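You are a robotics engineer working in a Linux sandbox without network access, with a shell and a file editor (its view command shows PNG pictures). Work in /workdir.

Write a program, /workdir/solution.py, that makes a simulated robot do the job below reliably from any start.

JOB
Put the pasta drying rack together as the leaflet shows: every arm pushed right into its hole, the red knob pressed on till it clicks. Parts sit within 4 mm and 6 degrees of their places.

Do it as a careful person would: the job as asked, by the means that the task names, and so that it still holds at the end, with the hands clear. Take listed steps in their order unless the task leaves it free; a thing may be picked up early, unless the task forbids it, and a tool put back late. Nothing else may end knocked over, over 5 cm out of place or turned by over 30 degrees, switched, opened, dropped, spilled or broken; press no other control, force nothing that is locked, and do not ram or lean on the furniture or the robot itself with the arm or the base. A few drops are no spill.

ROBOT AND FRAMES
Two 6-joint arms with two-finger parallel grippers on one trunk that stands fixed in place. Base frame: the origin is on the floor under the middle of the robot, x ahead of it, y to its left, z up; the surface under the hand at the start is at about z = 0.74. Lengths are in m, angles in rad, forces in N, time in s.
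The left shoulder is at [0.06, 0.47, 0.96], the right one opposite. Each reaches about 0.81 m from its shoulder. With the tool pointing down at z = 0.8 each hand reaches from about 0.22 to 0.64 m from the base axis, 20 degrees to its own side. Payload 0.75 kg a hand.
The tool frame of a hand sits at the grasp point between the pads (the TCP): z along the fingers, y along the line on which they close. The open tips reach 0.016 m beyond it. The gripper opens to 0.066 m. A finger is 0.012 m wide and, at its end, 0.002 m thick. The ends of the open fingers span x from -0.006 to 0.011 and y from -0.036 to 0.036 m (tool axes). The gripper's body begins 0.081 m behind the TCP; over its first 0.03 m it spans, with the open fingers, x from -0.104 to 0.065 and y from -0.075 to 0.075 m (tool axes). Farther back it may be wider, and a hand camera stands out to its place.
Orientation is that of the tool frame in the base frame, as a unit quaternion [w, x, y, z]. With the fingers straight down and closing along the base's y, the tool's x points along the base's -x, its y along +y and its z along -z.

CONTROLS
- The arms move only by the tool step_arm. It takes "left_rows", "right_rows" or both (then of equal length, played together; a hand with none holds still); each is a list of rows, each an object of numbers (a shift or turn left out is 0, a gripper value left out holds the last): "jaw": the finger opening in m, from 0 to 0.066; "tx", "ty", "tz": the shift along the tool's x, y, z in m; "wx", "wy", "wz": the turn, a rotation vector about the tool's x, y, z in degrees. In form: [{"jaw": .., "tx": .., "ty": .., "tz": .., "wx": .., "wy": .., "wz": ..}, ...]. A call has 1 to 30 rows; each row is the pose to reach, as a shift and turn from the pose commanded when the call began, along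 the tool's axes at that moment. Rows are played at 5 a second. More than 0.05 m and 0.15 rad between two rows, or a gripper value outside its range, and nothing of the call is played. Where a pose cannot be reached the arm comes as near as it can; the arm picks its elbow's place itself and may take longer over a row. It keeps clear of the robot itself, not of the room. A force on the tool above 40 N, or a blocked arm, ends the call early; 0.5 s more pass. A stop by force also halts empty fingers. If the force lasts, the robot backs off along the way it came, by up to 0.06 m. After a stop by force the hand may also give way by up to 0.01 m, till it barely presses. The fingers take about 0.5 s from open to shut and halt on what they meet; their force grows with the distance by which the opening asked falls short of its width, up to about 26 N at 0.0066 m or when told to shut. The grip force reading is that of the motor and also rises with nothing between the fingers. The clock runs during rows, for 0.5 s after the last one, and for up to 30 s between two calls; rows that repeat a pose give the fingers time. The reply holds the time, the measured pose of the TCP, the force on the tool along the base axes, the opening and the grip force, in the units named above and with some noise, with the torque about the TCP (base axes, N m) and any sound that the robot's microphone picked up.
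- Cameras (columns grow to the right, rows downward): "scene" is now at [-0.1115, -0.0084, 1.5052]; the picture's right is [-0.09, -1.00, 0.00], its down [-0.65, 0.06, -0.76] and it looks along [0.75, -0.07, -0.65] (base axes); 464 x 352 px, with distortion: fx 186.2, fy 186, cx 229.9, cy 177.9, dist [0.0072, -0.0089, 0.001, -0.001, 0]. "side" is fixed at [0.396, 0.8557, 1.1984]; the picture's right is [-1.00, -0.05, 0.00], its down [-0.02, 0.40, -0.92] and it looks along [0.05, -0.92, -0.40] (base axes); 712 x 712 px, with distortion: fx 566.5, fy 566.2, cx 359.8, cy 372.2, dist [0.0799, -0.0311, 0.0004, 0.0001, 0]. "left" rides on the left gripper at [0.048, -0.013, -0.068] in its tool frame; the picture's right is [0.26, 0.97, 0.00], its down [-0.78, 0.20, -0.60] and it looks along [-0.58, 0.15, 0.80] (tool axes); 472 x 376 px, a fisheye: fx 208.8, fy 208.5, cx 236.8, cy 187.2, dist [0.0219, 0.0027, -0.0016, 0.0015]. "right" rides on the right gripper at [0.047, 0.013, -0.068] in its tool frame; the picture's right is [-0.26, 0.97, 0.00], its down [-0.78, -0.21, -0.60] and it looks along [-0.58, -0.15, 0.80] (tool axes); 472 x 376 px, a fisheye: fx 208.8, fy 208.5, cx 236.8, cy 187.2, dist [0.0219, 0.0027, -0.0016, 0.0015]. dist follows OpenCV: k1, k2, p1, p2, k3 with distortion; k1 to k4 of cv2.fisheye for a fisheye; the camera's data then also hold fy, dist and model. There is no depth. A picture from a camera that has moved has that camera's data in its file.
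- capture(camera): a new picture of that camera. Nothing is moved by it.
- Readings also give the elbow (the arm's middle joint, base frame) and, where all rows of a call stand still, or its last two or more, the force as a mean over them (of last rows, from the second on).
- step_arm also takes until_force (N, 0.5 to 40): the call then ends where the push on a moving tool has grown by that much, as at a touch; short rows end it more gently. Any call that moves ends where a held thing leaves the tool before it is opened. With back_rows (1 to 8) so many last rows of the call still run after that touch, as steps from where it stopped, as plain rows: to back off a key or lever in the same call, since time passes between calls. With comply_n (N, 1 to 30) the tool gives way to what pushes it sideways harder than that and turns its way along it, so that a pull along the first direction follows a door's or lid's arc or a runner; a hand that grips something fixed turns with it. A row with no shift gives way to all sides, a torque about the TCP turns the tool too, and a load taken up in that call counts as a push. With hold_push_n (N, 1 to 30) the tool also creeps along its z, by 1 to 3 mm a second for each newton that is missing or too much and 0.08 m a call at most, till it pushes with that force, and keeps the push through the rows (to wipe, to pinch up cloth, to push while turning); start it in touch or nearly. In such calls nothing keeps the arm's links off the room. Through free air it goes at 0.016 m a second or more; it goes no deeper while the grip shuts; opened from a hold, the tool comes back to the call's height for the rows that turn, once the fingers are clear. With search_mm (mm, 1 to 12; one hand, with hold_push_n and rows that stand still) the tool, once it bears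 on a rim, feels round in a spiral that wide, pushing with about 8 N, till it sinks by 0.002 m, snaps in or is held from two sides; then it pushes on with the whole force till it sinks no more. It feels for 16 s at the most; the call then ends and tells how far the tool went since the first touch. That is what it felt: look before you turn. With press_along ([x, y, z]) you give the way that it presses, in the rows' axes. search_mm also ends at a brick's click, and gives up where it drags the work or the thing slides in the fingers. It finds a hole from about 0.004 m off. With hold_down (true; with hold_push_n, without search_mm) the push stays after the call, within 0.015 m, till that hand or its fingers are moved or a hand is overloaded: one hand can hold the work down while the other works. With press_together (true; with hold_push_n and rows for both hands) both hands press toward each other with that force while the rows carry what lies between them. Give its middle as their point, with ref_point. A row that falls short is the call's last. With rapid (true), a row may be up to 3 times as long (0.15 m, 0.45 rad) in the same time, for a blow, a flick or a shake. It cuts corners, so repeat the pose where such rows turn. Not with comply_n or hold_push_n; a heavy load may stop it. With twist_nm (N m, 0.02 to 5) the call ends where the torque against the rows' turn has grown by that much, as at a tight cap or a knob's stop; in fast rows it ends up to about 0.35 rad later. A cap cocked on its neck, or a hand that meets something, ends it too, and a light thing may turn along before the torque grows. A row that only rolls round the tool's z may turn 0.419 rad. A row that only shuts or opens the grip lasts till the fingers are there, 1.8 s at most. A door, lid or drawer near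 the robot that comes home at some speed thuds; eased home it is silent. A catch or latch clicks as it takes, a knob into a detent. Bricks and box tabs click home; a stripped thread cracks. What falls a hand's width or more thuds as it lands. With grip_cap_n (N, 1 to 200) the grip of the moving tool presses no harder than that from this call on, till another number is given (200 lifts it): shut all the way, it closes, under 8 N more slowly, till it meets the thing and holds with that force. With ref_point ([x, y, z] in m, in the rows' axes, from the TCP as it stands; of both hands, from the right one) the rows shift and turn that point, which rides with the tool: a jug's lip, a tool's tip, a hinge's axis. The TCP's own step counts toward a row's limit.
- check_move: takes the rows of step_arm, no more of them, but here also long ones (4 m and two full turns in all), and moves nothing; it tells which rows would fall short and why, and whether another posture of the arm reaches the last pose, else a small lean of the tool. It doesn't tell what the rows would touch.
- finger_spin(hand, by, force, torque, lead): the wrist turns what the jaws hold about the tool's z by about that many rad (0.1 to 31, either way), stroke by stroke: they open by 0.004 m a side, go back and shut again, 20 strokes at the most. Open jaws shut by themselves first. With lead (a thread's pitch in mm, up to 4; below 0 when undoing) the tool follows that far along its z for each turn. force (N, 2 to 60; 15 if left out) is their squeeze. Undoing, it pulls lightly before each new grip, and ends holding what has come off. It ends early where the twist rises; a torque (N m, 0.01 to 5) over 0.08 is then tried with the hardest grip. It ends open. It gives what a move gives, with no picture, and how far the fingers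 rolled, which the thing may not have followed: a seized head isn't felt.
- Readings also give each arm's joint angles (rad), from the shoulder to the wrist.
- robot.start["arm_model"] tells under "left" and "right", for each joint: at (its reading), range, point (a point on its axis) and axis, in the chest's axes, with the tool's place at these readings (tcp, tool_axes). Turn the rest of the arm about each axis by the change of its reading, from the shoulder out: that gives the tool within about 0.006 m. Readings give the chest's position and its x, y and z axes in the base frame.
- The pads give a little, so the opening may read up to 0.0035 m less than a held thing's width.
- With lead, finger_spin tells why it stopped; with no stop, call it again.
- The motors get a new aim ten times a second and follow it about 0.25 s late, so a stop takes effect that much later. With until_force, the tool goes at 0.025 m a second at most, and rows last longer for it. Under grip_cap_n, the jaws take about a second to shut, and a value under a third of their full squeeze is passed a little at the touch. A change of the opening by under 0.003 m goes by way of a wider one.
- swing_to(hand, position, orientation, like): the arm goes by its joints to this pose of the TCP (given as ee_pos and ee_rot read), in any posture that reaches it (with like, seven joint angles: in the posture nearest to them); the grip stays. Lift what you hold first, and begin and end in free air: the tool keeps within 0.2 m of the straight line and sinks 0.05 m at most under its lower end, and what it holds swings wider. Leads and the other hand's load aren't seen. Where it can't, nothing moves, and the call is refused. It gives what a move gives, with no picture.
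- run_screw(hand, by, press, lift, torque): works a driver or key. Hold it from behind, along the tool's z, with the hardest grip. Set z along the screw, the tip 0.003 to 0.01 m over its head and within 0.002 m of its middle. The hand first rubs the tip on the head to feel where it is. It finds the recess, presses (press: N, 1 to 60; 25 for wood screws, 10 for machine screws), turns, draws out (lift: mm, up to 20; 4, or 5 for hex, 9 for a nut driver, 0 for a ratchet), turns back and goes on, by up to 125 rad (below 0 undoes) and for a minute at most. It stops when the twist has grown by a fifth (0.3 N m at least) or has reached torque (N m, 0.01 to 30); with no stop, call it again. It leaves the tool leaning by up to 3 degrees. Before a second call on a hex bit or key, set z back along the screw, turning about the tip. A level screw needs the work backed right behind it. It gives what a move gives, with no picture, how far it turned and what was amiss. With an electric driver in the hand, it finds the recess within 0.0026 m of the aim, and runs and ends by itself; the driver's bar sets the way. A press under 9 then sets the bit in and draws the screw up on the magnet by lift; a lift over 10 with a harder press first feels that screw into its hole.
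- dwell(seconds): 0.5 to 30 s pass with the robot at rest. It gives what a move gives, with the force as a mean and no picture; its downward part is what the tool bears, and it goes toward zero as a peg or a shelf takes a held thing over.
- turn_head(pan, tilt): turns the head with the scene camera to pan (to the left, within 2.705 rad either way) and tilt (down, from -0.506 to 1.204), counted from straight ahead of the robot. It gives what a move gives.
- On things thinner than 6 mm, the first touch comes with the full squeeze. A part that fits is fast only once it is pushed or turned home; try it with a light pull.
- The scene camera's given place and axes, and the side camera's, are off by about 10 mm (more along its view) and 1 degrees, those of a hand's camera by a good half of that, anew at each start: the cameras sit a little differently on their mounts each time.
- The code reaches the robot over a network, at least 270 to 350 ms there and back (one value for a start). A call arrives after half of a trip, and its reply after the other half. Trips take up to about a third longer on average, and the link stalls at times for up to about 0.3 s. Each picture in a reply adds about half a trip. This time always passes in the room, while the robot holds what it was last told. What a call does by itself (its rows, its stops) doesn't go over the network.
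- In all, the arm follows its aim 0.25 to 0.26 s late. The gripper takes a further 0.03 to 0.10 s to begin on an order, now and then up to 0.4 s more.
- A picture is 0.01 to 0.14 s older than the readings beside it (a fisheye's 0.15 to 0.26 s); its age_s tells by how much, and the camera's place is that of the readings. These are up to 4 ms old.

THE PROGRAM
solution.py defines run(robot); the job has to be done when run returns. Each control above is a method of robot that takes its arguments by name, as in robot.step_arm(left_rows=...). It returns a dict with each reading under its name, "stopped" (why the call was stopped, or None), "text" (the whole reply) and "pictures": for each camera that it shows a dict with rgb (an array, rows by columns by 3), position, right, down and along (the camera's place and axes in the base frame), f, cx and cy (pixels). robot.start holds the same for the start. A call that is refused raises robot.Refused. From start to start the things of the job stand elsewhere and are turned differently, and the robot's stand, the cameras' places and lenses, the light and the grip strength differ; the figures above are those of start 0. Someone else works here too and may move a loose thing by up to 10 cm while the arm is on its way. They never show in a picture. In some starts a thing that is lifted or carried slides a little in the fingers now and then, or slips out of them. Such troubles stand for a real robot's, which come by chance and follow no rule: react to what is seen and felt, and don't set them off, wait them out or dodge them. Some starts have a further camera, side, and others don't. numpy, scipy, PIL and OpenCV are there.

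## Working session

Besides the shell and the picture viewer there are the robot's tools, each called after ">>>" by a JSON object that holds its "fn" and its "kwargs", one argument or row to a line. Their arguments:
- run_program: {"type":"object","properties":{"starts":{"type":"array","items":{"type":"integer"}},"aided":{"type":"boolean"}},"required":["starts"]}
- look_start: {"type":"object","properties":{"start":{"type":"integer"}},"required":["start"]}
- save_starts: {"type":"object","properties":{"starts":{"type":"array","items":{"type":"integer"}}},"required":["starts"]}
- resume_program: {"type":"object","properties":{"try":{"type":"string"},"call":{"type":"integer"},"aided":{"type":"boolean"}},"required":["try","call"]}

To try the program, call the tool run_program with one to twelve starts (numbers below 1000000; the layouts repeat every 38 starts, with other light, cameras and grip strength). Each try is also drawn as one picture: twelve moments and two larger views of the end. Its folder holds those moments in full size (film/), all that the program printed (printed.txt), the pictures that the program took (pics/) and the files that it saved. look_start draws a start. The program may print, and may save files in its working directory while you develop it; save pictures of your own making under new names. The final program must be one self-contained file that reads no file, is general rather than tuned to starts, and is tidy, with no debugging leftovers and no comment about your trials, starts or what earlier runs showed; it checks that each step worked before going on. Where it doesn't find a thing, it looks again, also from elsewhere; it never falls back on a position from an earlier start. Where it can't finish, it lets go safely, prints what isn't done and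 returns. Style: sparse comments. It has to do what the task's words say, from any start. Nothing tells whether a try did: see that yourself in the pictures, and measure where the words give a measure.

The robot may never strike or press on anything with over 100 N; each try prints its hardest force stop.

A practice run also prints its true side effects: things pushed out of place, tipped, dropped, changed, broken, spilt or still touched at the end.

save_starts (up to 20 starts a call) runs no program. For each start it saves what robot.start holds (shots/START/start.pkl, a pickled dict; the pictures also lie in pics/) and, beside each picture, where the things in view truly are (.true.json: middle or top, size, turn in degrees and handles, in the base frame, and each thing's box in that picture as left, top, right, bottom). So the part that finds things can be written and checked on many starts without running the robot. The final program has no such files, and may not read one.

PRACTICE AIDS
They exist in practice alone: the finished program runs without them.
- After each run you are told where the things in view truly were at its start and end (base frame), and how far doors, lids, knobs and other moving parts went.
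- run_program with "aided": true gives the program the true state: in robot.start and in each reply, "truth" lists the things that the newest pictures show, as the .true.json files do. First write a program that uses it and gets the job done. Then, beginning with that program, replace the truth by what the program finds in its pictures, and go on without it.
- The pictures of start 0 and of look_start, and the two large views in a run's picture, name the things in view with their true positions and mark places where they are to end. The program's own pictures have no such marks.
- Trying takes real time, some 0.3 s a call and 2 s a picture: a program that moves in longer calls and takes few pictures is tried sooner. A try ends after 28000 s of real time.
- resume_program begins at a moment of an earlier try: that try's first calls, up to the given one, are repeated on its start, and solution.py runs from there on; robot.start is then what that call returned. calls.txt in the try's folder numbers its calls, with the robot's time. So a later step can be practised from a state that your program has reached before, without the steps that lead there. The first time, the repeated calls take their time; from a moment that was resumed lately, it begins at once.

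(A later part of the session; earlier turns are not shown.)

>>> {"fn": "run_program", "kwargs": {
  "starts": [314,315,316,317,318,320],
  "aided": true
}}

```text
start 314: the program ran to its end; ended at 413 s after 254 calls; force stops 0; side effects: none; picture: runs/065_start314/film.png
truly, at the start (base frame, m): rack foot middle [0.38, -0.052, 0.753], turned 130.0 degrees; rack post middle [0.602, 0.087, 0.862], turned -59.0 degrees; drying arm middle [0.285, 0.266, 0.77], turned -93.0 degrees; drying arm middle [0.279, -0.284, 0.77], turned -101.0 degrees; drying arm middle [0.333, 0.263, 0.77], turned -93.0 degrees; drying arm middle [0.326, -0.294, 0.77], turned -101.0 degrees; drying arm middle [0.381, 0.26, 0.77], turned -93.0 degrees; drying arm middle [0.373, -0.303, 0.77], turned -101.0 degrees; drying arm middle [0.429, 0.258, 0.77], turned -93.0 degrees; drying arm middle [0.42, -0.312, 0.77], turned -101.0 degrees; top knob middle [0.517, -0.327, 0.773], turned -56.0 degrees; drying board middle [0.411, 0.259, 0.756], turned -93.0 degrees; drying board middle [0.401, -0.308, 0.754], turned -101.0 degrees
truly, at the end (base frame, m): rack foot middle [0.462, 0.004, 0.753], turned 172.0 degrees; rack post middle [0.462, 0.004, 0.867], turned -97.0 degrees; drying arm middle [0.285, 0.266, 0.77], turned -93.0 degrees; drying arm middle [0.456, -0.062, 0.848], turned 85.0 degrees; drying arm middle [0.333, 0.263, 0.77], turned -93.0 degrees; drying arm middle [0.326, -0.294, 0.77], turned -101.0 degrees; drying arm middle [0.381, 0.26, 0.77], turned -93.0 degrees; drying arm middle [0.373, -0.303, 0.77], turned -101.0 degrees; drying arm middle [0.429, 0.258, 0.77], turned -93.0 degrees; drying arm middle [0.42, -0.312, 0.77],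 turned -101.0 degrees; top knob middle [0.517, -0.327, 0.773], turned -56.0 degrees; drying board middle [0.401, -0.308, 0.754], turned -101.0 degrees; drying board middle [0.411, 0.259, 0.756], turned -93.0 degrees

start 315: the program ran to its end; ended at 478 s after 274 calls; force stops 0; side effects: none; picture: runs/065_start315/film.png
truly, at the start (base frame, m): rack foot middle [0.468, 0.079, 0.753], turned -148.0 degrees; rack post middle [0.631, 0.348, 0.874], turned -92.0 degrees; drying arm middle [0.354, 0.325, 0.77], turned -94.0 degrees; drying arm middle [0.335, -0.287, 0.77], turned -68.0 degrees; drying arm middle [0.402, 0.322, 0.77], turned -94.0 degrees; drying arm middle [0.38, -0.269, 0.77], turned -68.0 degrees; drying arm middle [0.45, 0.318, 0.77], turned -94.0 degrees; drying arm middle [0.424, -0.251, 0.77], turned -68.0 degrees; drying arm middle [0.498, 0.314, 0.77], turned -94.0 degrees; drying arm middle [0.468, -0.232, 0.77], turned -68.0 degrees; top knob middle [0.571, -0.167, 0.773], turned 67.0 degrees; drying board middle [0.48, 0.316, 0.756], turned -94.0 degrees; drying board middle [0.45, -0.24, 0.754], turned -68.0 degrees
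truly, at the end (base frame, m): rack foot middle [0.444, 0.012, 0.753], turned -99.0 degrees; rack post middle [0.444, 0.012, 0.867], turned -99.0 degrees; drying arm middle [0.354, 0.325, 0.77], turned -94.0 degrees; drying arm middle [0.435, -0.054, 0.848], turned -99.0 degrees; drying arm middle [0.402, 0.322, 0.77], turned -94.0 degrees; drying arm middle [0.38, -0.269, 0.77], turned -68.0 degrees; drying arm middle [0.45, 0.318, 0.77], turned -94.0 degrees; drying arm middle [0.424, -0.251, 0.77], turned -68.0 degrees; drying arm middle [0.498, 0.314, 0.77], turned -94.0 degrees; drying arm middle [0.468, -0.232, 0.77], turned -68.0 degrees; top knob middle [0.571, -0.167, 0.773], turned 67.0 degrees; drying board middle [0.48, 0.316, 0.756], turned -94.0 degrees; drying board middle [0.45, -0.24, 0.754], turned -68.0 degrees

start 316: the program ran to its end; ended at 311 s after 181 calls; force stops 0; side effects: none; picture: runs/065_start316/film.png
truly, at the start (base frame, m): rack foot middle [0.521, -0.049, 0.753], turned -148.0 degrees; rack post middle [0.321, 0.152, 0.862], turned -175.0 degrees; drying arm middle [0.299, 0.28, 0.77], turned -90.0 degrees; drying arm middle [0.301, -0.32, 0.77], turned -90.0 degrees; drying arm middle [0.347, 0.28, 0.77], turned -90.0 degrees; drying arm middle [0.349, -0.32, 0.77], turned -90.0 degrees; drying arm middle [0.395, 0.28, 0.77], turned -90.0 degrees; drying arm middle [0.397, -0.32, 0.77], turned -90.0 degrees; drying arm middle [0.443, 0.28, 0.77], turned -90.0 degrees; drying arm middle [0.445, -0.32, 0.77], turned -90.0 degrees; top knob middle [0.51, -0.308, 0.773], turned -61.0 degrees; drying board middle [0.425, 0.28, 0.756], turned -90.0 degrees; drying board middle [0.425, -0.32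, 0.754], turned -90.0 degrees
truly, at the end (base frame, m): rack foot middle [0.459, -0.01, 0.753], turned -162.0 degrees; rack post middle [0.459, -0.01, 0.867], turned 108.0 degrees; drying arm middle [0.439, 0.053, 0.848], turned 108.0 degrees; drying arm middle [0.301, -0.32, 0.77], turned -90.0 degrees; drying arm middle [0.347, 0.28, 0.77], turned -90.0 degrees; drying arm middle [0.349, -0.32, 0.77], turned -90.0 degrees; drying arm middle [0.395, 0.28, 0.77], turned -90.0 degrees; drying arm middle [0.397, -0.32, 0.77], turned -90.0 degrees; drying arm middle [0.443, 0.28, 0.77], turned -90.0 degrees; drying arm middle [0.445, -0.32, 0.77], turned -90.0 degrees; top knob middle [0.51, -0.308, 0.773], turned -61.0 degrees; drying board middle [0.425, -0.32, 0.754], turned -90.0 degrees; drying board middle [0.425, 0.28, 0.756], turned -90.0 degrees

start 317: the program ran to its end; ended at 458 s after 275 calls; force stops 0; side effects: none; picture: runs/065_start317/film.png
truly, at the start (base frame, m): rack foot middle [0.393, -0.024, 0.753], turned -31.0 degrees; rack post middle [0.665, 0.286, 0.862], turned 45.0 degrees; drying arm middle [0.325, 0.347, 0.77], turned -99.0 degrees; drying arm middle [0.333, -0.249, 0.77], turned -93.0 degrees; drying arm middle [0.372, 0.339, 0.77], turned -99.0 degrees; drying arm middle [0.381, -0.252, 0.77], turned -93.0 degrees; drying arm middle [0.42, 0.331, 0.77], turned -99.0 degrees; drying arm middle [0.429, -0.255, 0.77], turned -93.0 degrees; drying arm middle [0.467, 0.323, 0.77], turned -99.0 degrees; drying arm middle [0.477, -0.257, 0.77], turned -93.0 degrees; top knob middle [0.579, -0.31, 0.773], turned 151.0 degrees; drying board middle [0.449, 0.326, 0.756], turned -99.0 degrees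; drying board middle [0.457, -0.256, 0.754], turned -93.0 degrees
truly, at the end (base frame, m): rack foot middle [0.452, 0.017, 0.753], turned 3.0 degrees; rack post middle [0.452, 0.017, 0.867], turned 93.0 degrees; drying arm middle [0.451, 0.083, 0.848], turned 91.0 degrees; drying arm middle [0.333, -0.249, 0.77], turned -93.0 degrees; drying arm middle [0.372, 0.339, 0.77], turned -99.0 degrees; drying arm middle [0.381, -0.252, 0.77], turned -93.0 degrees; drying arm middle [0.419, 0.331, 0.77], turned -99.0 degrees; drying arm middle [0.429, -0.255, 0.77], turned -93.0 degrees; drying arm middle [0.467, 0.323, 0.77], turned -99.0 degrees; drying arm middle [0.477, -0.257, 0.77], turned -93.0 degrees; top knob middle [0.579, -0.31, 0.773], turned 151.0 degrees; drying board middle [0.449, 0.326, 0.756], turned -99.0 degrees; drying board middle [0.457, -0.256, 0.754], turned -93.0 degrees

start 318: the program ran to its end; ended at 305 s after 182 calls; force stops 0; side effects: none; picture: runs/065_start318/film.png
truly, at the start (base frame, m): rack foot middle [0.485, 0.095, 0.753], turned -169.0 degrees; rack post middle [0.626, 0.096, 0.862], turned -144.0 degrees; drying arm middle [0.364, 0.319, 0.77], turned -89.0 degrees; drying arm middle [0.369, -0.206, 0.77], turned -114.0 degrees; drying arm middle [0.412, 0.321, 0.77], turned -89.0 degrees; drying arm middle [0.412, -0.226, 0.77], turned -114.0 degrees; drying arm middle [0.46, 0.322, 0.77], turned -89.0 degrees; drying arm middle [0.456, -0.245, 0.77], turned -114.0 degrees; drying arm middle [0.508, 0.323, 0.77], turned -89.0 degrees; drying arm middle [0.5, -0.265, 0.77], turned -114.0 degrees; top knob middle [0.576, -0.239, 0.773], turned -103.0 degrees; drying board middle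 [0.482, -0.257, 0.754], turned -114.0 degrees; drying board middle [0.49, 0.323, 0.756], turned -89.0 degrees
truly, at the end (base frame, m): rack foot middle [0.47, -0.002, 0.753], turned -98.0 degrees; rack post middle [0.47, -0.002, 0.867], turned -98.0 degrees; drying arm middle [0.364, 0.319, 0.77], turned -89.0 degrees; drying arm middle [0.369, -0.206, 0.77], turned -114.0 degrees; drying arm middle [0.412, 0.321, 0.77], turned -89.0 degrees; drying arm middle [0.413, -0.226, 0.77], turned -114.0 degrees; drying arm middle [0.46, 0.322, 0.77], turned -89.0 degrees; drying arm middle [0.456, -0.245, 0.77], turned -114.0 degrees; drying arm middle [0.508, 0.323, 0.77], turned -89.0 degrees; drying arm middle [0.462, -0.068, 0.848], turned -97.0 degrees; top knob middle [0.576, -0.239, 0.773], turned -103.0 degrees; drying board middle [0.49, 0.323, 0.756], turned -89.0 degrees

start 320: the program ran to its end; ended at 412 s after 244 calls; force stops 0; side effects: none; picture: runs/065_start320/film.png
truly, at the start (base frame, m): rack foot middle [0.571, 0.068, 0.753], turned -16.0 degrees; rack post middle [0.365, 0.076, 0.862], turned -66.0 degrees; drying arm middle [0.352, 0.333, 0.77], turned -97.0 degrees; drying arm middle [0.337, -0.251, 0.77], turned -92.0 degrees; drying arm middle [0.4, 0.327, 0.77], turned -97.0 degrees; drying arm middle [0.385, -0.252, 0.77], turned -92.0 degrees; drying arm middle [0.447, 0.321, 0.77], turned -97.0 degrees; drying arm middle [0.433, -0.254, 0.77], turned -92.0 degrees; drying arm middle [0.495, 0.314, 0.77], turned -97.0 degrees; drying arm middle [0.481, -0.255, 0.77], turned -92.0 degrees; top knob middle [0.657, -0.296, 0.761], turned 121.0 degrees; drying board middle [0.477, 0.317, 0.756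], turned -97.0 degrees; drying board middle [0.461, -0.254, 0.754], turned -92.0 degrees
truly, at the end (base frame, m): rack foot middle [0.441, -0.009, 0.753], turned -4.0 degrees; rack post middle [0.441, -0.009, 0.867], turned -94.0 degrees; drying arm middle [0.352, 0.333, 0.77], turned -97.0 degrees; drying arm middle [0.437, -0.075, 0.848], turned 86.0 degrees; drying arm middle [0.4, 0.327, 0.77], turned -97.0 degrees; drying arm middle [0.385, -0.252, 0.77], turned -92.0 degrees; drying arm middle [0.447, 0.321, 0.77], turned -97.0 degrees; drying arm middle [0.433, -0.254, 0.77], turned -92.0 degrees; drying arm middle [0.495, 0.314, 0.77], turned -97.0 degrees; drying arm middle [0.481, -0.255, 0.77], turned -92.0 degrees; top knob middle [0.657, -0.296, 0.761], turned 121.0 degrees; drying board middle [0.477, 0.317, 0.756], turned -97.0 degrees; drying board middle [0.461, -0.254, 0.754], turned -92.0 degrees
```

```bash
cd /workdir && ./build.sh && python3 tools/lint.py; wc -l solution.py; cat build.sh; ls
```

```text
unused def run
1999 solution.py
#!/bin/sh
# usage: build.sh [experiment]
if [ -n "$1" ]; then cat src/*.py exp/dev.py exp/$1.py > solution.py; else cat src/*.py > solution.py; fi
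python -m py_compile solution.py
__pycache__
build.sh
exp
pics
runs
shots
solution.py
src
start0
tmp
tools
```

>>> {"fn": "run_program", "kwargs": {
  "starts": [1001,1002,1003,1004,1005,1006,1007,1008,1009,1010,1011,1012]
}}

```text
start 1001: the program ran to its end; ended at 1025 s after 703 calls; force stops 0; side effects: none; picture: runs/066_start1001/film.png
truly, at the start (base frame, m): rack foot middle [0.393, -0.024, 0.753], turned -31.0 degrees; rack post middle [0.665, 0.286, 0.862], turned 45.0 degrees; drying arm middle [0.325, 0.347, 0.77], turned -99.0 degrees; drying arm middle [0.333, -0.249, 0.77], turned -93.0 degrees; drying arm middle [0.372, 0.339, 0.77], turned -99.0 degrees; drying arm middle [0.381, -0.252, 0.77], turned -93.0 degrees; drying arm middle [0.42, 0.331, 0.77], turned -99.0 degrees; drying arm middle [0.429, -0.255, 0.77], turned -93.0 degrees; drying arm middle [0.467, 0.323, 0.77], turned -99.0 degrees; drying arm middle [0.477, -0.257, 0.77], turned -93.0 degrees; top knob middle [0.579, -0.31, 0.773], turned 151.0 degrees; drying board middle [0.449, 0.326, 0.756], turned -99.0 degrees; drying board middle [0.457, -0.256, 0.754], turned -93.0 degrees
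truly, at the end (base frame, m): rack foot middle [0.47, -0.008, 0.753], turned -76.0 degrees; rack post middle [0.47, -0.008, 0.867], turned 15.0 degrees; drying arm middle [0.534, 0.008, 0.848], turned 14.0 degrees; drying arm middle [0.413, 0.026, 0.865], turned -30.0 degrees; drying arm middle [0.485, -0.072, 0.881], turned 103.0 degrees; drying arm middle [0.502, 0.051, 0.898], turned -118.0 degrees; drying arm middle [0.406, -0.024, 0.914], turned -165.0 degrees; drying arm middle [0.527, -0.041, 0.931], turned 150.0 degrees; drying arm middle [0.454, 0.056, 0.947], turned 104.0 degrees; drying arm middle [0.437, -0.065, 0.964], turned -119.0 degrees; top knob middle [0.47, -0.008, 1.0], turned -119.0 degrees; drying board middle [0.448, 0.326, 0.756], turned -99.0 degrees; drying board middle [0.459, -0.256, 0.754], turned -93.0 degrees
The rack is put together.

start 1002: the program ran to its end; ended at 1126 s after 699 calls; force stops 0; side effects: none; picture: runs/066_start1002/film.png
truly, at the start (base frame, m): rack foot middle [0.485, 0.095, 0.753], turned -169.0 degrees; rack post middle [0.626, 0.096, 0.862], turned -144.0 degrees; drying arm middle [0.364, 0.319, 0.77], turned -89.0 degrees; drying arm middle [0.369, -0.206, 0.77], turned -114.0 degrees; drying arm middle [0.412, 0.321, 0.77], turned -89.0 degrees; drying arm middle [0.412, -0.226, 0.77], turned -114.0 degrees; drying arm middle [0.46, 0.322, 0.77], turned -89.0 degrees; drying arm middle [0.456, -0.245, 0.77], turned -114.0 degrees; drying arm middle [0.508, 0.323, 0.77], turned -89.0 degrees; drying arm middle [0.5, -0.265, 0.77], turned -114.0 degrees; top knob middle [0.576, -0.239, 0.773], turned -103.0 degrees; drying board middle [0.49, 0.323, 0.756], turned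 -89.0 degrees; drying board middle [0.482, -0.257, 0.754], turned -114.0 degrees
truly, at the end (base frame, m): rack foot middle [0.475, -0.01, 0.753], turned -120.0 degrees; rack post middle [0.475, -0.01, 0.867], turned -119.0 degrees; drying arm middle [0.539, 0.009, 0.865], turned 17.0 degrees; drying arm middle [0.417, 0.022, 0.881], turned -28.0 degrees; drying arm middle [0.492, -0.074, 0.898], turned -76.0 degrees; drying arm middle [0.509, 0.047, 0.914], turned -121.0 degrees; drying arm middle [0.412, -0.029, 0.931], turned -163.0 degrees; drying arm middle [0.534, -0.042, 0.947], turned -29.0 degrees; drying arm middle [0.459, 0.054, 0.964], turned -76.0 degrees; drying arm middle [0.445, -0.069, 0.848], turned -117.0 degrees; top knob middle [0.475, -0.01, 1.0], turned -132.0 degrees; drying board middle [0.49, 0.323, 0.756], turned -89.0 degrees
The rack is put together.

start 1003: the program ran to its end; ended at 1045 s after 700 calls; force stops 0; side effects: none; picture: runs/066_start1003/film.png
truly, at the start (base frame, m): rack foot middle [0.479, 0.022, 0.753], turned 157.0 degrees; rack post middle [0.612, 0.259, 0.862], turned 71.0 degrees; drying arm middle [0.282, 0.263, 0.77], turned -89.0 degrees; drying arm middle [0.283, -0.27, 0.77], turned -103.0 degrees; drying arm middle [0.33, 0.264, 0.77], turned -89.0 degrees; drying arm middle [0.33, -0.281, 0.77], turned -103.0 degrees; drying arm middle [0.378, 0.264, 0.77], turned -89.0 degrees; drying arm middle [0.377, -0.291, 0.77], turned -103.0 degrees; drying arm middle [0.426, 0.265, 0.77], turned -89.0 degrees; drying arm middle [0.424, -0.302, 0.77], turned -103.0 degrees; top knob middle [0.52, -0.386, 0.773], turned 158.0 degrees; drying board middle [0.408, 0.265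, 0.756], turned -89.0 degrees; drying board middle [0.404, -0.297, 0.754], turned -103.0 degrees
truly, at the end (base frame, m): rack foot middle [0.462, -0.009, 0.753], turned 99.0 degrees; rack post middle [0.463, -0.009, 0.867], turned 9.0 degrees; drying arm middle [0.528, 0.001, 0.848], turned 8.0 degrees; drying arm middle [0.408, 0.029, 0.865], turned -36.0 degrees; drying arm middle [0.473, -0.074, 0.881], turned -81.0 degrees; drying arm middle [0.5, 0.046, 0.898], turned -124.0 degrees; drying arm middle [0.453, 0.057, 0.947], turned 98.0 degrees; drying arm middle [0.516, -0.048, 0.931], turned 144.0 degrees; drying arm middle [0.397, -0.019, 0.914], turned -171.0 degrees; drying arm middle [0.424, -0.063, 0.964], turned 54.0 degrees; top knob middle [0.463, -0.009, 1.0], turned -73.0 degrees; drying board middle [0.405, -0.297, 0.754], turned -103.0 degrees; drying board middle [0.408, 0.265, 0.756], turned -89.0 degrees
The rack is put together.

start 1004: the program ran to its end; ended at 1465 s after 905 calls; force stops 0; side effects: none; picture: runs/066_start1004/film.png
truly, at the start (base frame, m): rack foot middle [0.571, 0.067, 0.753], turned -16.0 degrees; rack post middle [0.365, 0.076, 0.862], turned -67.0 degrees; drying arm middle [0.352, 0.333, 0.77], turned -97.0 degrees; drying arm middle [0.337, -0.251, 0.77], turned -92.0 degrees; drying arm middle [0.4, 0.327, 0.77], turned -97.0 degrees; drying arm middle [0.385, -0.252, 0.77], turned -92.0 degrees; drying arm middle [0.447, 0.32, 0.77], turned -97.0 degrees; drying arm middle [0.433, -0.254, 0.77], turned -92.0 degrees; drying arm middle [0.495, 0.314, 0.77], turned -97.0 degrees; drying arm middle [0.481, -0.255, 0.77], turned -92.0 degrees; top knob middle [0.657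, -0.296, 0.761], turned 121.0 degrees; drying board middle [0.477, 0.317, 0.756], turned -97.0 degrees; drying board middle [0.461, -0.254, 0.754], turned -92.0 degrees
truly, at the end (base frame, m): rack foot middle [0.458, 0.004, 0.753], turned 107.0 degrees; rack post middle [0.458, 0.004, 0.867], turned 17.0 degrees; drying arm middle [0.516, -0.028, 0.931], turned -29.0 degrees; drying arm middle [0.475, -0.06, 0.881], turned 105.0 degrees; drying arm middle [0.439, 0.067, 0.947], turned 107.0 degrees; drying arm middle [0.394, -0.015, 0.914], turned 16.0 degrees; drying arm middle [0.491, 0.061, 0.898], turned 60.0 degrees; drying arm middle [0.427, -0.055, 0.964], turned -118.0 degrees; drying arm middle [0.4, 0.037, 0.865], turned -30.0 degrees; drying arm middle [0.521, 0.025, 0.848], turned 18.0 degrees; top knob middle [0.458, 0.004, 1.0], turned 123.0 degrees; drying board middle [0.476, 0.317, 0.756], turned -97.0 degrees; drying board middle [0.463, -0.254, 0.754], turned -92.0 degrees
The rack is put together.

start 1005: the program ran to its end; ended at 1073 s after 704 calls; force stops 0; side effects: none; picture: runs/066_start1005/film.png
truly, at the start (base frame, m): rack foot middle [0.488, 0.038, 0.753], turned 69.0 degrees; rack post middle [0.328, 0.193, 0.862], turned -165.0 degrees; drying arm middle [0.28, 0.337, 0.77], turned -82.0 degrees; drying arm middle [0.301, -0.208, 0.77], turned -92.0 degrees; drying arm middle [0.327, 0.343, 0.77], turned -82.0 degrees; drying arm middle [0.349, -0.209, 0.77], turned -92.0 degrees; drying arm middle [0.375, 0.35, 0.77], turned -82.0 degrees; drying arm middle [0.397, -0.211, 0.77], turned -92.0 degrees; drying arm middle [0.422, 0.357, 0.77], turned -82.0 degrees; drying arm middle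 [0.445, -0.212, 0.77], turned -92.0 degrees; top knob middle [0.53, -0.225, 0.773], turned -118.0 degrees; drying board middle [0.425, -0.212, 0.754], turned -92.0 degrees; drying board middle [0.404, 0.355, 0.756], turned -82.0 degrees
truly, at the end (base frame, m): rack foot middle [0.446, 0.019, 0.753], turned 50.0 degrees; rack post middle [0.446, 0.019, 0.867], turned -129.0 degrees; drying arm middle [0.512, 0.023, 0.865], turned 4.0 degrees; drying arm middle [0.404, -0.033, 0.848], turned 51.0 degrees; drying arm middle [0.451, -0.047, 0.898], turned -85.0 degrees; drying arm middle [0.393, 0.059, 0.881], turned -38.0 degrees; drying arm middle [0.38, 0.014, 0.931], turned -176.0 degrees; drying arm middle [0.488, 0.07, 0.914], turned -130.0 degrees; drying arm middle [0.441, 0.085, 0.964], turned 94.0 degrees; drying arm middle [0.498, -0.022, 0.947], turned -38.0 degrees; top knob middle [0.446, 0.019, 1.0], turned -159.0 degrees; drying board middle [0.404, 0.355, 0.756], turned -82.0 degrees; drying board middle [0.427, -0.211, 0.754], turned -92.0 degrees
The rack is put together.

start 1006: the program ran to its end; ended at 1151 s after 727 calls; force stops 0; side effects: none; picture: runs/066_start1006/film.png
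truly, at the start (base frame, m): rack foot middle [0.407, 0.098, 0.753], turned -53.0 degrees; rack post middle [0.301, 0.302, 0.862], turned 31.0 degrees; drying arm middle [0.349, 0.43, 0.77], turned -90.0 degrees; drying arm middle [0.357, -0.185, 0.77], turned -81.0 degrees; drying arm middle [0.397, 0.43, 0.77], turned -90.0 degrees; drying arm middle [0.404, -0.178, 0.77], turned -81.0 degrees; drying arm middle [0.445, 0.43, 0.77], turned -90.0 degrees; drying arm middle [0.452, -0.17, 0.77], turned -81.0 degrees; drying arm middle [0.493, 0.43, 0.77], turned -90.0 degrees; drying arm middle [0.499, -0.163, 0.77], turned -81.0 degrees; top knob middle [0.614, -0.176, 0.773], turned -35.0 degrees; drying board middle [0.479, -0.166, 0.754], turned -81.0 degrees; drying board middle [0.475, 0.43, 0.756], turned -90.0 degrees
truly, at the end (base frame, m): rack foot middle [0.443, 0.042, 0.753], turned -167.0 degrees; rack post middle [0.443, 0.041, 0.867], turned 13.0 degrees; drying arm middle [0.458, -0.023, 0.881], turned -77.0 degrees; drying arm middle [0.476, 0.099, 0.898], turned 60.0 degrees; drying arm middle [0.43, 0.107, 0.947], turned 101.0 degrees; drying arm middle [0.498, 0.006, 0.931], turned 147.0 degrees; drying arm middle [0.378, 0.027, 0.914], turned -167.0 degrees; drying arm middle [0.408, -0.015, 0.964], turned -122.0 degrees; drying arm middle [0.508, 0.055, 0.848], turned 11.0 degrees; drying arm middle [0.386, 0.075, 0.865], turned 149.0 degrees; top knob middle [0.443, 0.041, 1.0], turned 37.0 degrees; drying board middle [0.473, 0.43, 0.756], turned -90.0 degrees
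The rack is put together.

start 1007: the program ran to its end; ended at 1531 s after 972 calls; force stops 0; side effects: none; picture: runs/066_start1007/film.png
truly, at the start (base frame, m): rack foot middle [0.369, 0.049, 0.753], turned -135.0 degrees; rack post middle [0.612, 0.345, 0.862], turned -55.0 degrees; drying arm middle [0.292, 0.307, 0.77], turned -90.0 degrees; drying arm middle [0.299, -0.244, 0.77], turned -92.0 degrees; drying arm middle [0.34, 0.307, 0.77], turned -90.0 degrees; drying arm middle [0.347, -0.246, 0.77], turned -92.0 degrees; drying arm middle [0.388, 0.307, 0.77], turned -90.0 degrees; drying arm middle [0.395, -0.247, 0.77], turned -92.0 degrees; drying arm middle [0.436, 0.306, 0.77], turned -90.0 degrees; drying arm middle [0.443, -0.249, 0.77], turned -92.0 degrees; top knob middle [0.6, -0.281, 0.761], turned 13.0 degrees; drying board middle [0.419, 0.307, 0.756], turned -90.0 degrees; drying board middle [0.423, -0.249, 0.754], turned -92.0 degrees
truly, at the end (base frame, m): rack foot middle [0.448, -0.019, 0.753], turned 30.0 degrees; rack post middle [0.448, -0.019, 0.867], turned 30.0 degrees; drying arm middle [0.513, -0.035, 0.931], turned -15.0 degrees; drying arm middle [0.506, 0.014, 0.848], turned -150.0 degrees; drying arm middle [0.415, 0.042, 0.947], turned 119.0 degrees; drying arm middle [0.482, -0.076, 0.881], turned 120.0 degrees; drying arm middle [0.384, -0.003, 0.865], turned 167.0 degrees; drying arm middle [0.391, -0.052, 0.914], turned 31.0 degrees; drying arm middle [0.467, 0.048, 0.897], turned 74.0 degrees; drying arm middle [0.443, -0.249, 0.77], turned -92.0 degrees; top knob middle [0.6, -0.281, 0.761], turned 13.0 degrees; drying board middle [0.42, 0.306, 0.756], turned -90.0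 degrees; drying board middle [0.423, -0.249, 0.754], turned -92.0 degrees
Stopped because no arm was found. Not done: fitting arm 8, pressing on the knob.

start 1008: the program ran to its end; ended at 1180 s after 707 calls; force stops 0; side effects: none; picture: runs/066_start1008/film.png
truly, at the start (base frame, m): rack foot middle [0.411, -0.084, 0.753], turned -13.0 degrees; rack post middle [0.529, 0.305, 0.874], turned -81.0 degrees; drying arm middle [0.349, 0.185, 0.77], turned -76.0 degrees; drying arm middle [0.358, -0.339, 0.77], turned -97.0 degrees; drying arm middle [0.396, 0.196, 0.77], turned -76.0 degrees; drying arm middle [0.405, -0.345, 0.77], turned -97.0 degrees; drying arm middle [0.442, 0.208, 0.77], turned -76.0 degrees; drying arm middle [0.453, -0.351, 0.77], turned -97.0 degrees; drying arm middle [0.489, 0.22, 0.77], turned -76.0 degrees; drying arm middle [0.5, -0.357, 0.77], turned -97.0 degrees; top knob middle [0.631, -0.31, 0.773], turned -115.0 degrees; drying board middle [0.471, 0.215, 0.756], turned -76.0 degrees
truly, at the end (base frame, m): rack foot middle [0.466, -0.018, 0.753], turned -30.0 degrees; rack post middle [0.466, -0.018, 0.867], turned -120.0 degrees; drying arm middle [0.481, -0.082, 0.898], turned -76.0 degrees; drying arm middle [0.431, -0.074, 0.848], turned 58.0 degrees; drying arm middle [0.45, 0.047, 0.964], turned 104.0 degrees; drying arm middle [0.408, 0.015, 0.881], turned -30.0 degrees; drying arm middle [0.401, -0.033, 0.931], turned 13.0 degrees; drying arm middle [0.498, 0.04, 0.914], turned -119.0 degrees; drying arm middle [0.53, -0.002, 0.865], turned -167.0 degrees; drying arm middle [0.523, -0.051, 0.947], turned 150.0 degrees; top knob middle [0.466, -0.018, 1.0], turned -42.0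 degrees; drying board middle [0.482, -0.354, 0.754], turned -97.0 degrees
The rack is put together.

start 1009: the program ran to its end; ended at 1105 s after 716 calls; force stops 0; side effects: none; picture: runs/066_start1009/film.png
truly, at the start (base frame, m): rack foot middle [0.489, 0.042, 0.753], turned 132.0 degrees; rack post middle [0.778, 0.252, 0.862], turned 8.0 degrees; drying arm middle [0.44, 0.308, 0.77], turned -85.0 degrees; drying arm middle [0.451, -0.27, 0.77], turned -90.0 degrees; drying arm middle [0.488, 0.312, 0.77], turned -85.0 degrees; drying arm middle [0.499, -0.27, 0.77], turned -90.0 degrees; drying arm middle [0.536, 0.317, 0.77], turned -85.0 degrees; drying arm middle [0.547, -0.27, 0.77], turned -90.0 degrees; drying arm middle [0.584, 0.321, 0.77], turned -85.0 degrees; drying arm middle [0.595, -0.27, 0.77], turned -90.0 degrees; top knob middle [0.739, -0.27, 0.761], turned -88.0 degrees; drying board middle [0.566, 0.319, 0.756], turned -85.0 degrees
truly, at the end (base frame, m): rack foot middle [0.454, 0.0, 0.753], turned 60.0 degrees; rack post middle [0.454, 0.0, 0.867], turned -120.0 degrees; drying arm middle [0.519, 0.016, 0.865], turned 14.0 degrees; drying arm middle [0.396, 0.031, 0.881], turned 152.0 degrees; drying arm middle [0.471, -0.065, 0.898], turned -76.0 degrees; drying arm middle [0.422, -0.058, 0.848], turned -120.0 degrees; drying arm middle [0.391, -0.02, 0.931], turned 17.0 degrees; drying arm middle [0.487, 0.058, 0.914], turned 61.0 degrees; drying arm middle [0.438, 0.064, 0.964], turned -76.0 degrees; drying arm middle [0.511, -0.035, 0.947], turned -31.0 degrees; top knob middle [0.454, 0.0, 1.0], turned -57.0 degrees
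The rack is put together.

start 1010: the program ran to its end; ended at 1154 s after 723 calls; force stops 0; side effects: none; picture: runs/066_start1010/film.png
truly, at the start (base frame, m): rack foot middle [0.502, -0.023, 0.753], turned -55.0 degrees; rack post middle [0.492, 0.182, 0.862], turned 127.0 degrees; drying arm middle [0.33, 0.321, 0.77], turned -87.0 degrees; drying arm middle [0.351, -0.27, 0.77], turned -90.0 degrees; drying arm middle [0.378, 0.324, 0.77], turned -87.0 degrees; drying arm middle [0.399, -0.27, 0.77], turned -90.0 degrees; drying arm middle [0.426, 0.326, 0.77], turned -87.0 degrees; drying arm middle [0.447, -0.27, 0.77], turned -90.0 degrees; drying arm middle [0.474, 0.328, 0.77], turned -87.0 degrees; drying arm middle [0.495, -0.27, 0.77], turned -90.0 degrees; top knob middle [0.617, -0.266, 0.773], turned 28.0 degrees; drying board middle [0.456, 0.327, 0.756], turned -87.0 degrees; drying board middle [0.475, -0.27, 0.754], turned -90.0 degrees
truly, at the end (base frame, m): rack foot middle [0.464, 0.01, 0.753], turned -161.0 degrees; rack post middle [0.464, 0.01, 0.867], turned 19.0 degrees; drying arm middle [0.484, -0.053, 0.881], turned -72.0 degrees; drying arm middle [0.403, 0.038, 0.865], turned -25.0 degrees; drying arm middle [0.4, -0.01, 0.914], turned -163.0 degrees; drying arm middle [0.492, 0.07, 0.898], turned -115.0 degrees; drying arm middle [0.527, 0.031, 0.848], turned 18.0 degrees; drying arm middle [0.524, -0.018, 0.931], turned -25.0 degrees; drying arm middle [0.442, 0.073, 0.947], turned 110.0 degrees; drying arm middle [0.436, -0.05, 0.964], turned -115.0 degrees; top knob middle [0.464, 0.01, 1.0], turned 16.0 degrees; drying board middle [0.456, 0.327, 0.756], turned -87.0 degrees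; drying board middle [0.478, -0.27, 0.754], turned -90.0 degrees
The rack is put together.

start 1011: the program ran to its end; ended at 1155 s after 709 calls; force stops 0; side effects: none; picture: runs/066_start1011/film.png
truly, at the start (base frame, m): rack foot middle [0.415, -0.066, 0.753], turned 38.0 degrees; rack post middle [0.656, -0.019, 0.862], turned -149.0 degrees; drying arm middle [0.312, 0.21, 0.77], turned -85.0 degrees; drying arm middle [0.372, -0.378, 0.77], turned -85.0 degrees; drying arm middle [0.359, 0.215, 0.77], turned -85.0 degrees; drying arm middle [0.42, -0.374, 0.77], turned -85.0 degrees; drying arm middle [0.407, 0.219, 0.77], turned -85.0 degrees; drying arm middle [0.467, -0.37, 0.77], turned -85.0 degrees; drying arm middle [0.455, 0.224, 0.77], turned -85.0 degrees; drying arm middle [0.515, -0.366, 0.77], turned -85.0 degrees; top knob middle [0.59, -0.293, 0.773], turned -101.0 degrees; drying board middle [0.437, 0.222, 0.756], turned -85.0 degrees
truly, at the end (base frame, m): rack foot middle [0.458, -0.013, 0.753], turned 57.0 degrees; rack post middle [0.458, -0.012, 0.867], turned -122.0 degrees; drying arm middle [0.523, 0.001, 0.865], turned 12.0 degrees; drying arm middle [0.424, -0.069, 0.848], turned 59.0 degrees; drying arm middle [0.393, -0.025, 0.931], turned -169.0 degrees; drying arm middle [0.514, -0.048, 0.947], turned 148.0 degrees; drying arm middle [0.445, 0.053, 0.964], turned 101.0 degrees; drying arm middle [0.495, 0.043, 0.914], turned -124.0 degrees; drying arm middle [0.471, -0.077, 0.898], turned -79.0 degrees; drying arm middle [0.403, 0.024, 0.881], turned 146.0 degrees; top knob middle [0.458, -0.012, 1.0], turned -12.0 degrees; drying board middle [0.495, -0.367, 0.754], turned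 -85.0 degrees; drying board middle [0.437, 0.222, 0.756], turned -85.0 degrees
The rack is put together.

start 1012: the program ran to its end; ended at 1190 s after 755 calls; force stops 0; side effects: none; picture: runs/066_start1012/film.png
truly, at the start (base frame, m): rack foot middle [0.463, -0.111, 0.753], turned 108.0 degrees; rack post middle [0.318, 0.054, 0.862], turned 103.0 degrees; drying arm middle [0.319, 0.221, 0.77], turned -96.0 degrees; drying arm middle [0.301, -0.37, 0.77], turned -90.0 degrees; drying arm middle [0.367, 0.215, 0.77], turned -96.0 degrees; drying arm middle [0.349, -0.37, 0.77], turned -90.0 degrees; drying arm middle [0.414, 0.21, 0.77], turned -96.0 degrees; drying arm middle [0.397, -0.37, 0.77], turned -90.0 degrees; drying arm middle [0.462, 0.204, 0.77], turned -96.0 degrees; drying arm middle [0.445, -0.37, 0.77], turned -90.0 degrees; top knob middle [0.611, -0.363, 0.761], turned -164.0 degrees; drying board middle [0.444, 0.207, 0.756], turned -96.0 degrees; drying board middle [0.425, -0.37, 0.754], turned -90.0 degrees
truly, at the end (base frame, m): rack foot middle [0.459, -0.007, 0.753], turned 15.0 degrees; rack post middle [0.459, -0.007, 0.867], turned 15.0 degrees; drying arm middle [0.523, 0.009, 0.848], turned 14.0 degrees; drying arm middle [0.401, 0.025, 0.865], turned -29.0 degrees; drying arm middle [0.442, 0.057, 0.947], turned 105.0 degrees; drying arm middle [0.491, 0.051, 0.898], turned -120.0 degrees; drying arm middle [0.475, -0.071, 0.881], turned 104.0 degrees; drying arm middle [0.426, -0.064, 0.964], turned 60.0 degrees; drying arm middle [0.394, -0.022, 0.914], turned 13.0 degrees; drying arm middle [0.516, -0.04, 0.931], turned 150.0 degrees; top knob middle [0.459, -0.007, 1.0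], turned -75.0 degrees; drying board middle [0.426, -0.37, 0.754], turned -90.0 degrees
The rack is put together.
```

View /workdir/runs/066_start1007/film.png

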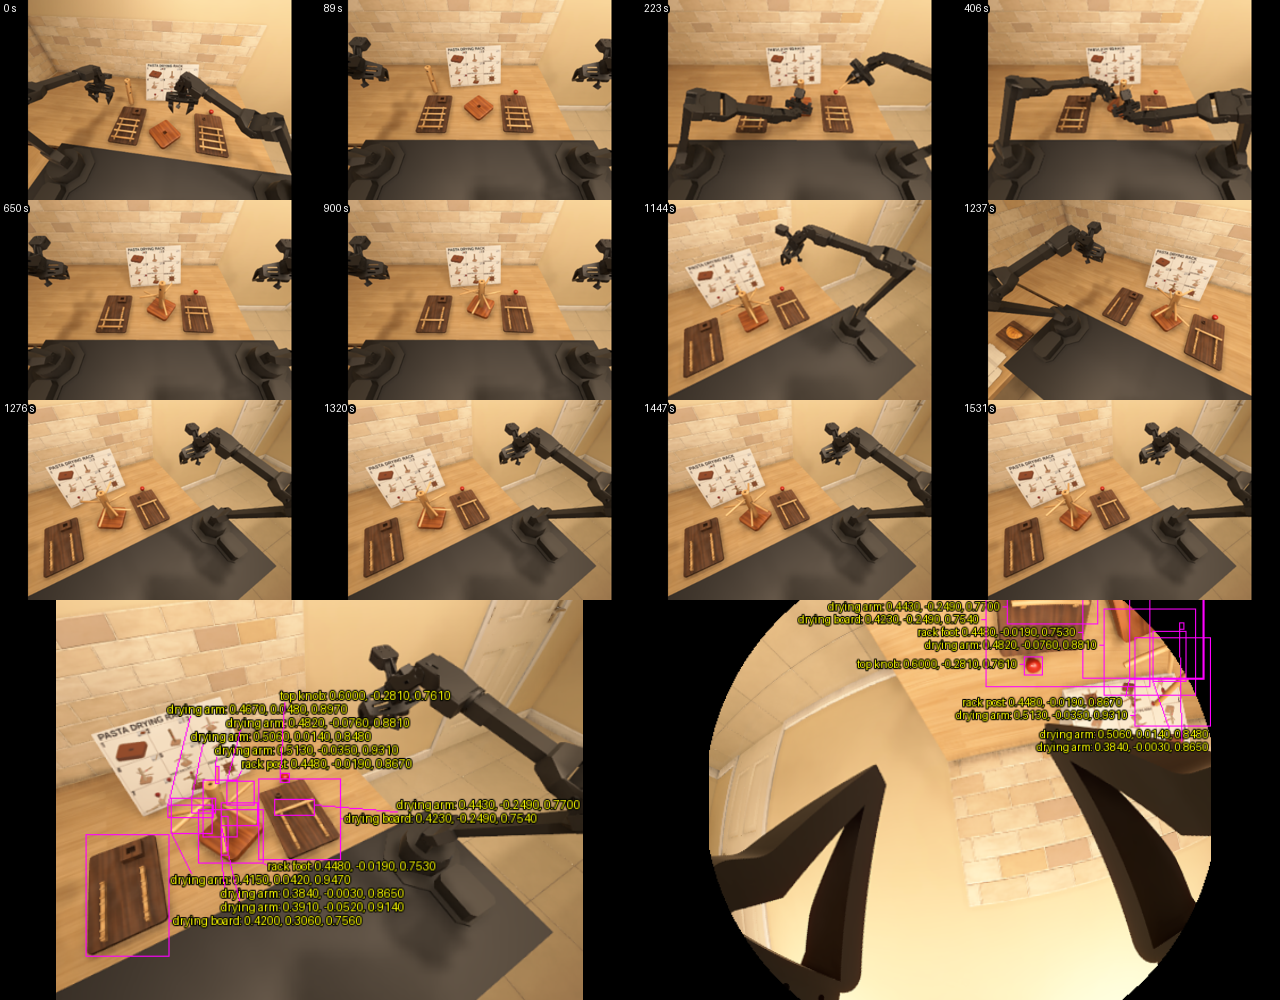

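```bash
cd /workdir && cat runs/066_start1007/printed.txt; ls runs/066_start1007; ls runs/066_start1007/pics | tail -40; tail -60 runs/066_start1007/calls.txt | cut -c1-200
```

```text
Stopped because no arm was found. Not done: fitting arm 8, pressing on the knob.
calls.txt
film
film.png
pics
printed.txt
solution.py
912_right.json
912_right.png
916_right.json
916_right.png
921_left.json
921_left.png
923_left.json
923_left.png
925_left.json
925_left.png
936_left.json
936_left.png
942_left.json
942_left.png
944_left.json
944_left.png
946_left.json
946_left.png
956_left.json
956_left.png
963_right.json
963_right.png
969_scene.json
969_scene.png
971_scene.json
971_scene.png
973_scene.json
973_scene.png
975_left.json
975_left.png
979_left.json
979_left.png
984_right.json
984_right.png
988_right.json
988_right.png
994_right.json
994_right.png
996_right.json
996_right.png
913 1439.0 s swing_to
914 1440.6 s turn_head
915 1440.9 s capture
916 1443.8 s turn_head
917 1444.1 s capture
918 1447.2 s turn_head
919 1447.5 s capture
920 1450.1 s swing_to
921 1450.4 s capture
922 1452.2 s swing_to
923 1454.6 s swing_to
924 1456.2 s swing_to
925 1456.5 s capture
926 1458.3 s swing_to
927 1459.9 s swing_to
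928 1462.5 s swing_to
929 1463.9 s step_arm
930 1464.2 s capture
931 1466.0 s swing_to
932 1468.5 s swing_to
933 1470.1 s swing_to
934 1470.4 s capture
935 1472.3 s swing_to
936 1473.8 s swing_to
937 1476.5 s swing_to
938 1478.3 s swing_to
939 1479.7 s step_arm
940 1480.0 s capture
941 1482.7 s swing_to
942 1482.9 s capture
943 1485.4 s step_arm
944 1486.6 s step_arm
945 1488.8 s step_arm
946 1490.6 s swing_to
947 1492.3 s swing_to
948 1493.9 s turn_head
949 1494.2 s capture
950 1497.2 s turn_head
951 1497.5 s capture
952 1500.5 s turn_head
953 1500.8 s capture
954 1503.4 s swing_to
955 1503.7 s capture
956 1505.5 s swing_to
957 1507.9 s swing_to
958 1509.5 s swing_to
959 1509.8 s capture
960 1511.7 s swing_to
961 1513.3 s swing_to
962 1515.8 s swing_to
963 1517.2 s step_arm
964 1517.5 s capture
965 1519.3 s swing_to
966 1521.8 s swing_to
967 1523.5 s swing_to
968 1523.7 s capture
969 1525.6 s swing_to
970 1527.2 s swing_to
971 1529.4 s step_arm
972 1530.6 s step_arm
```

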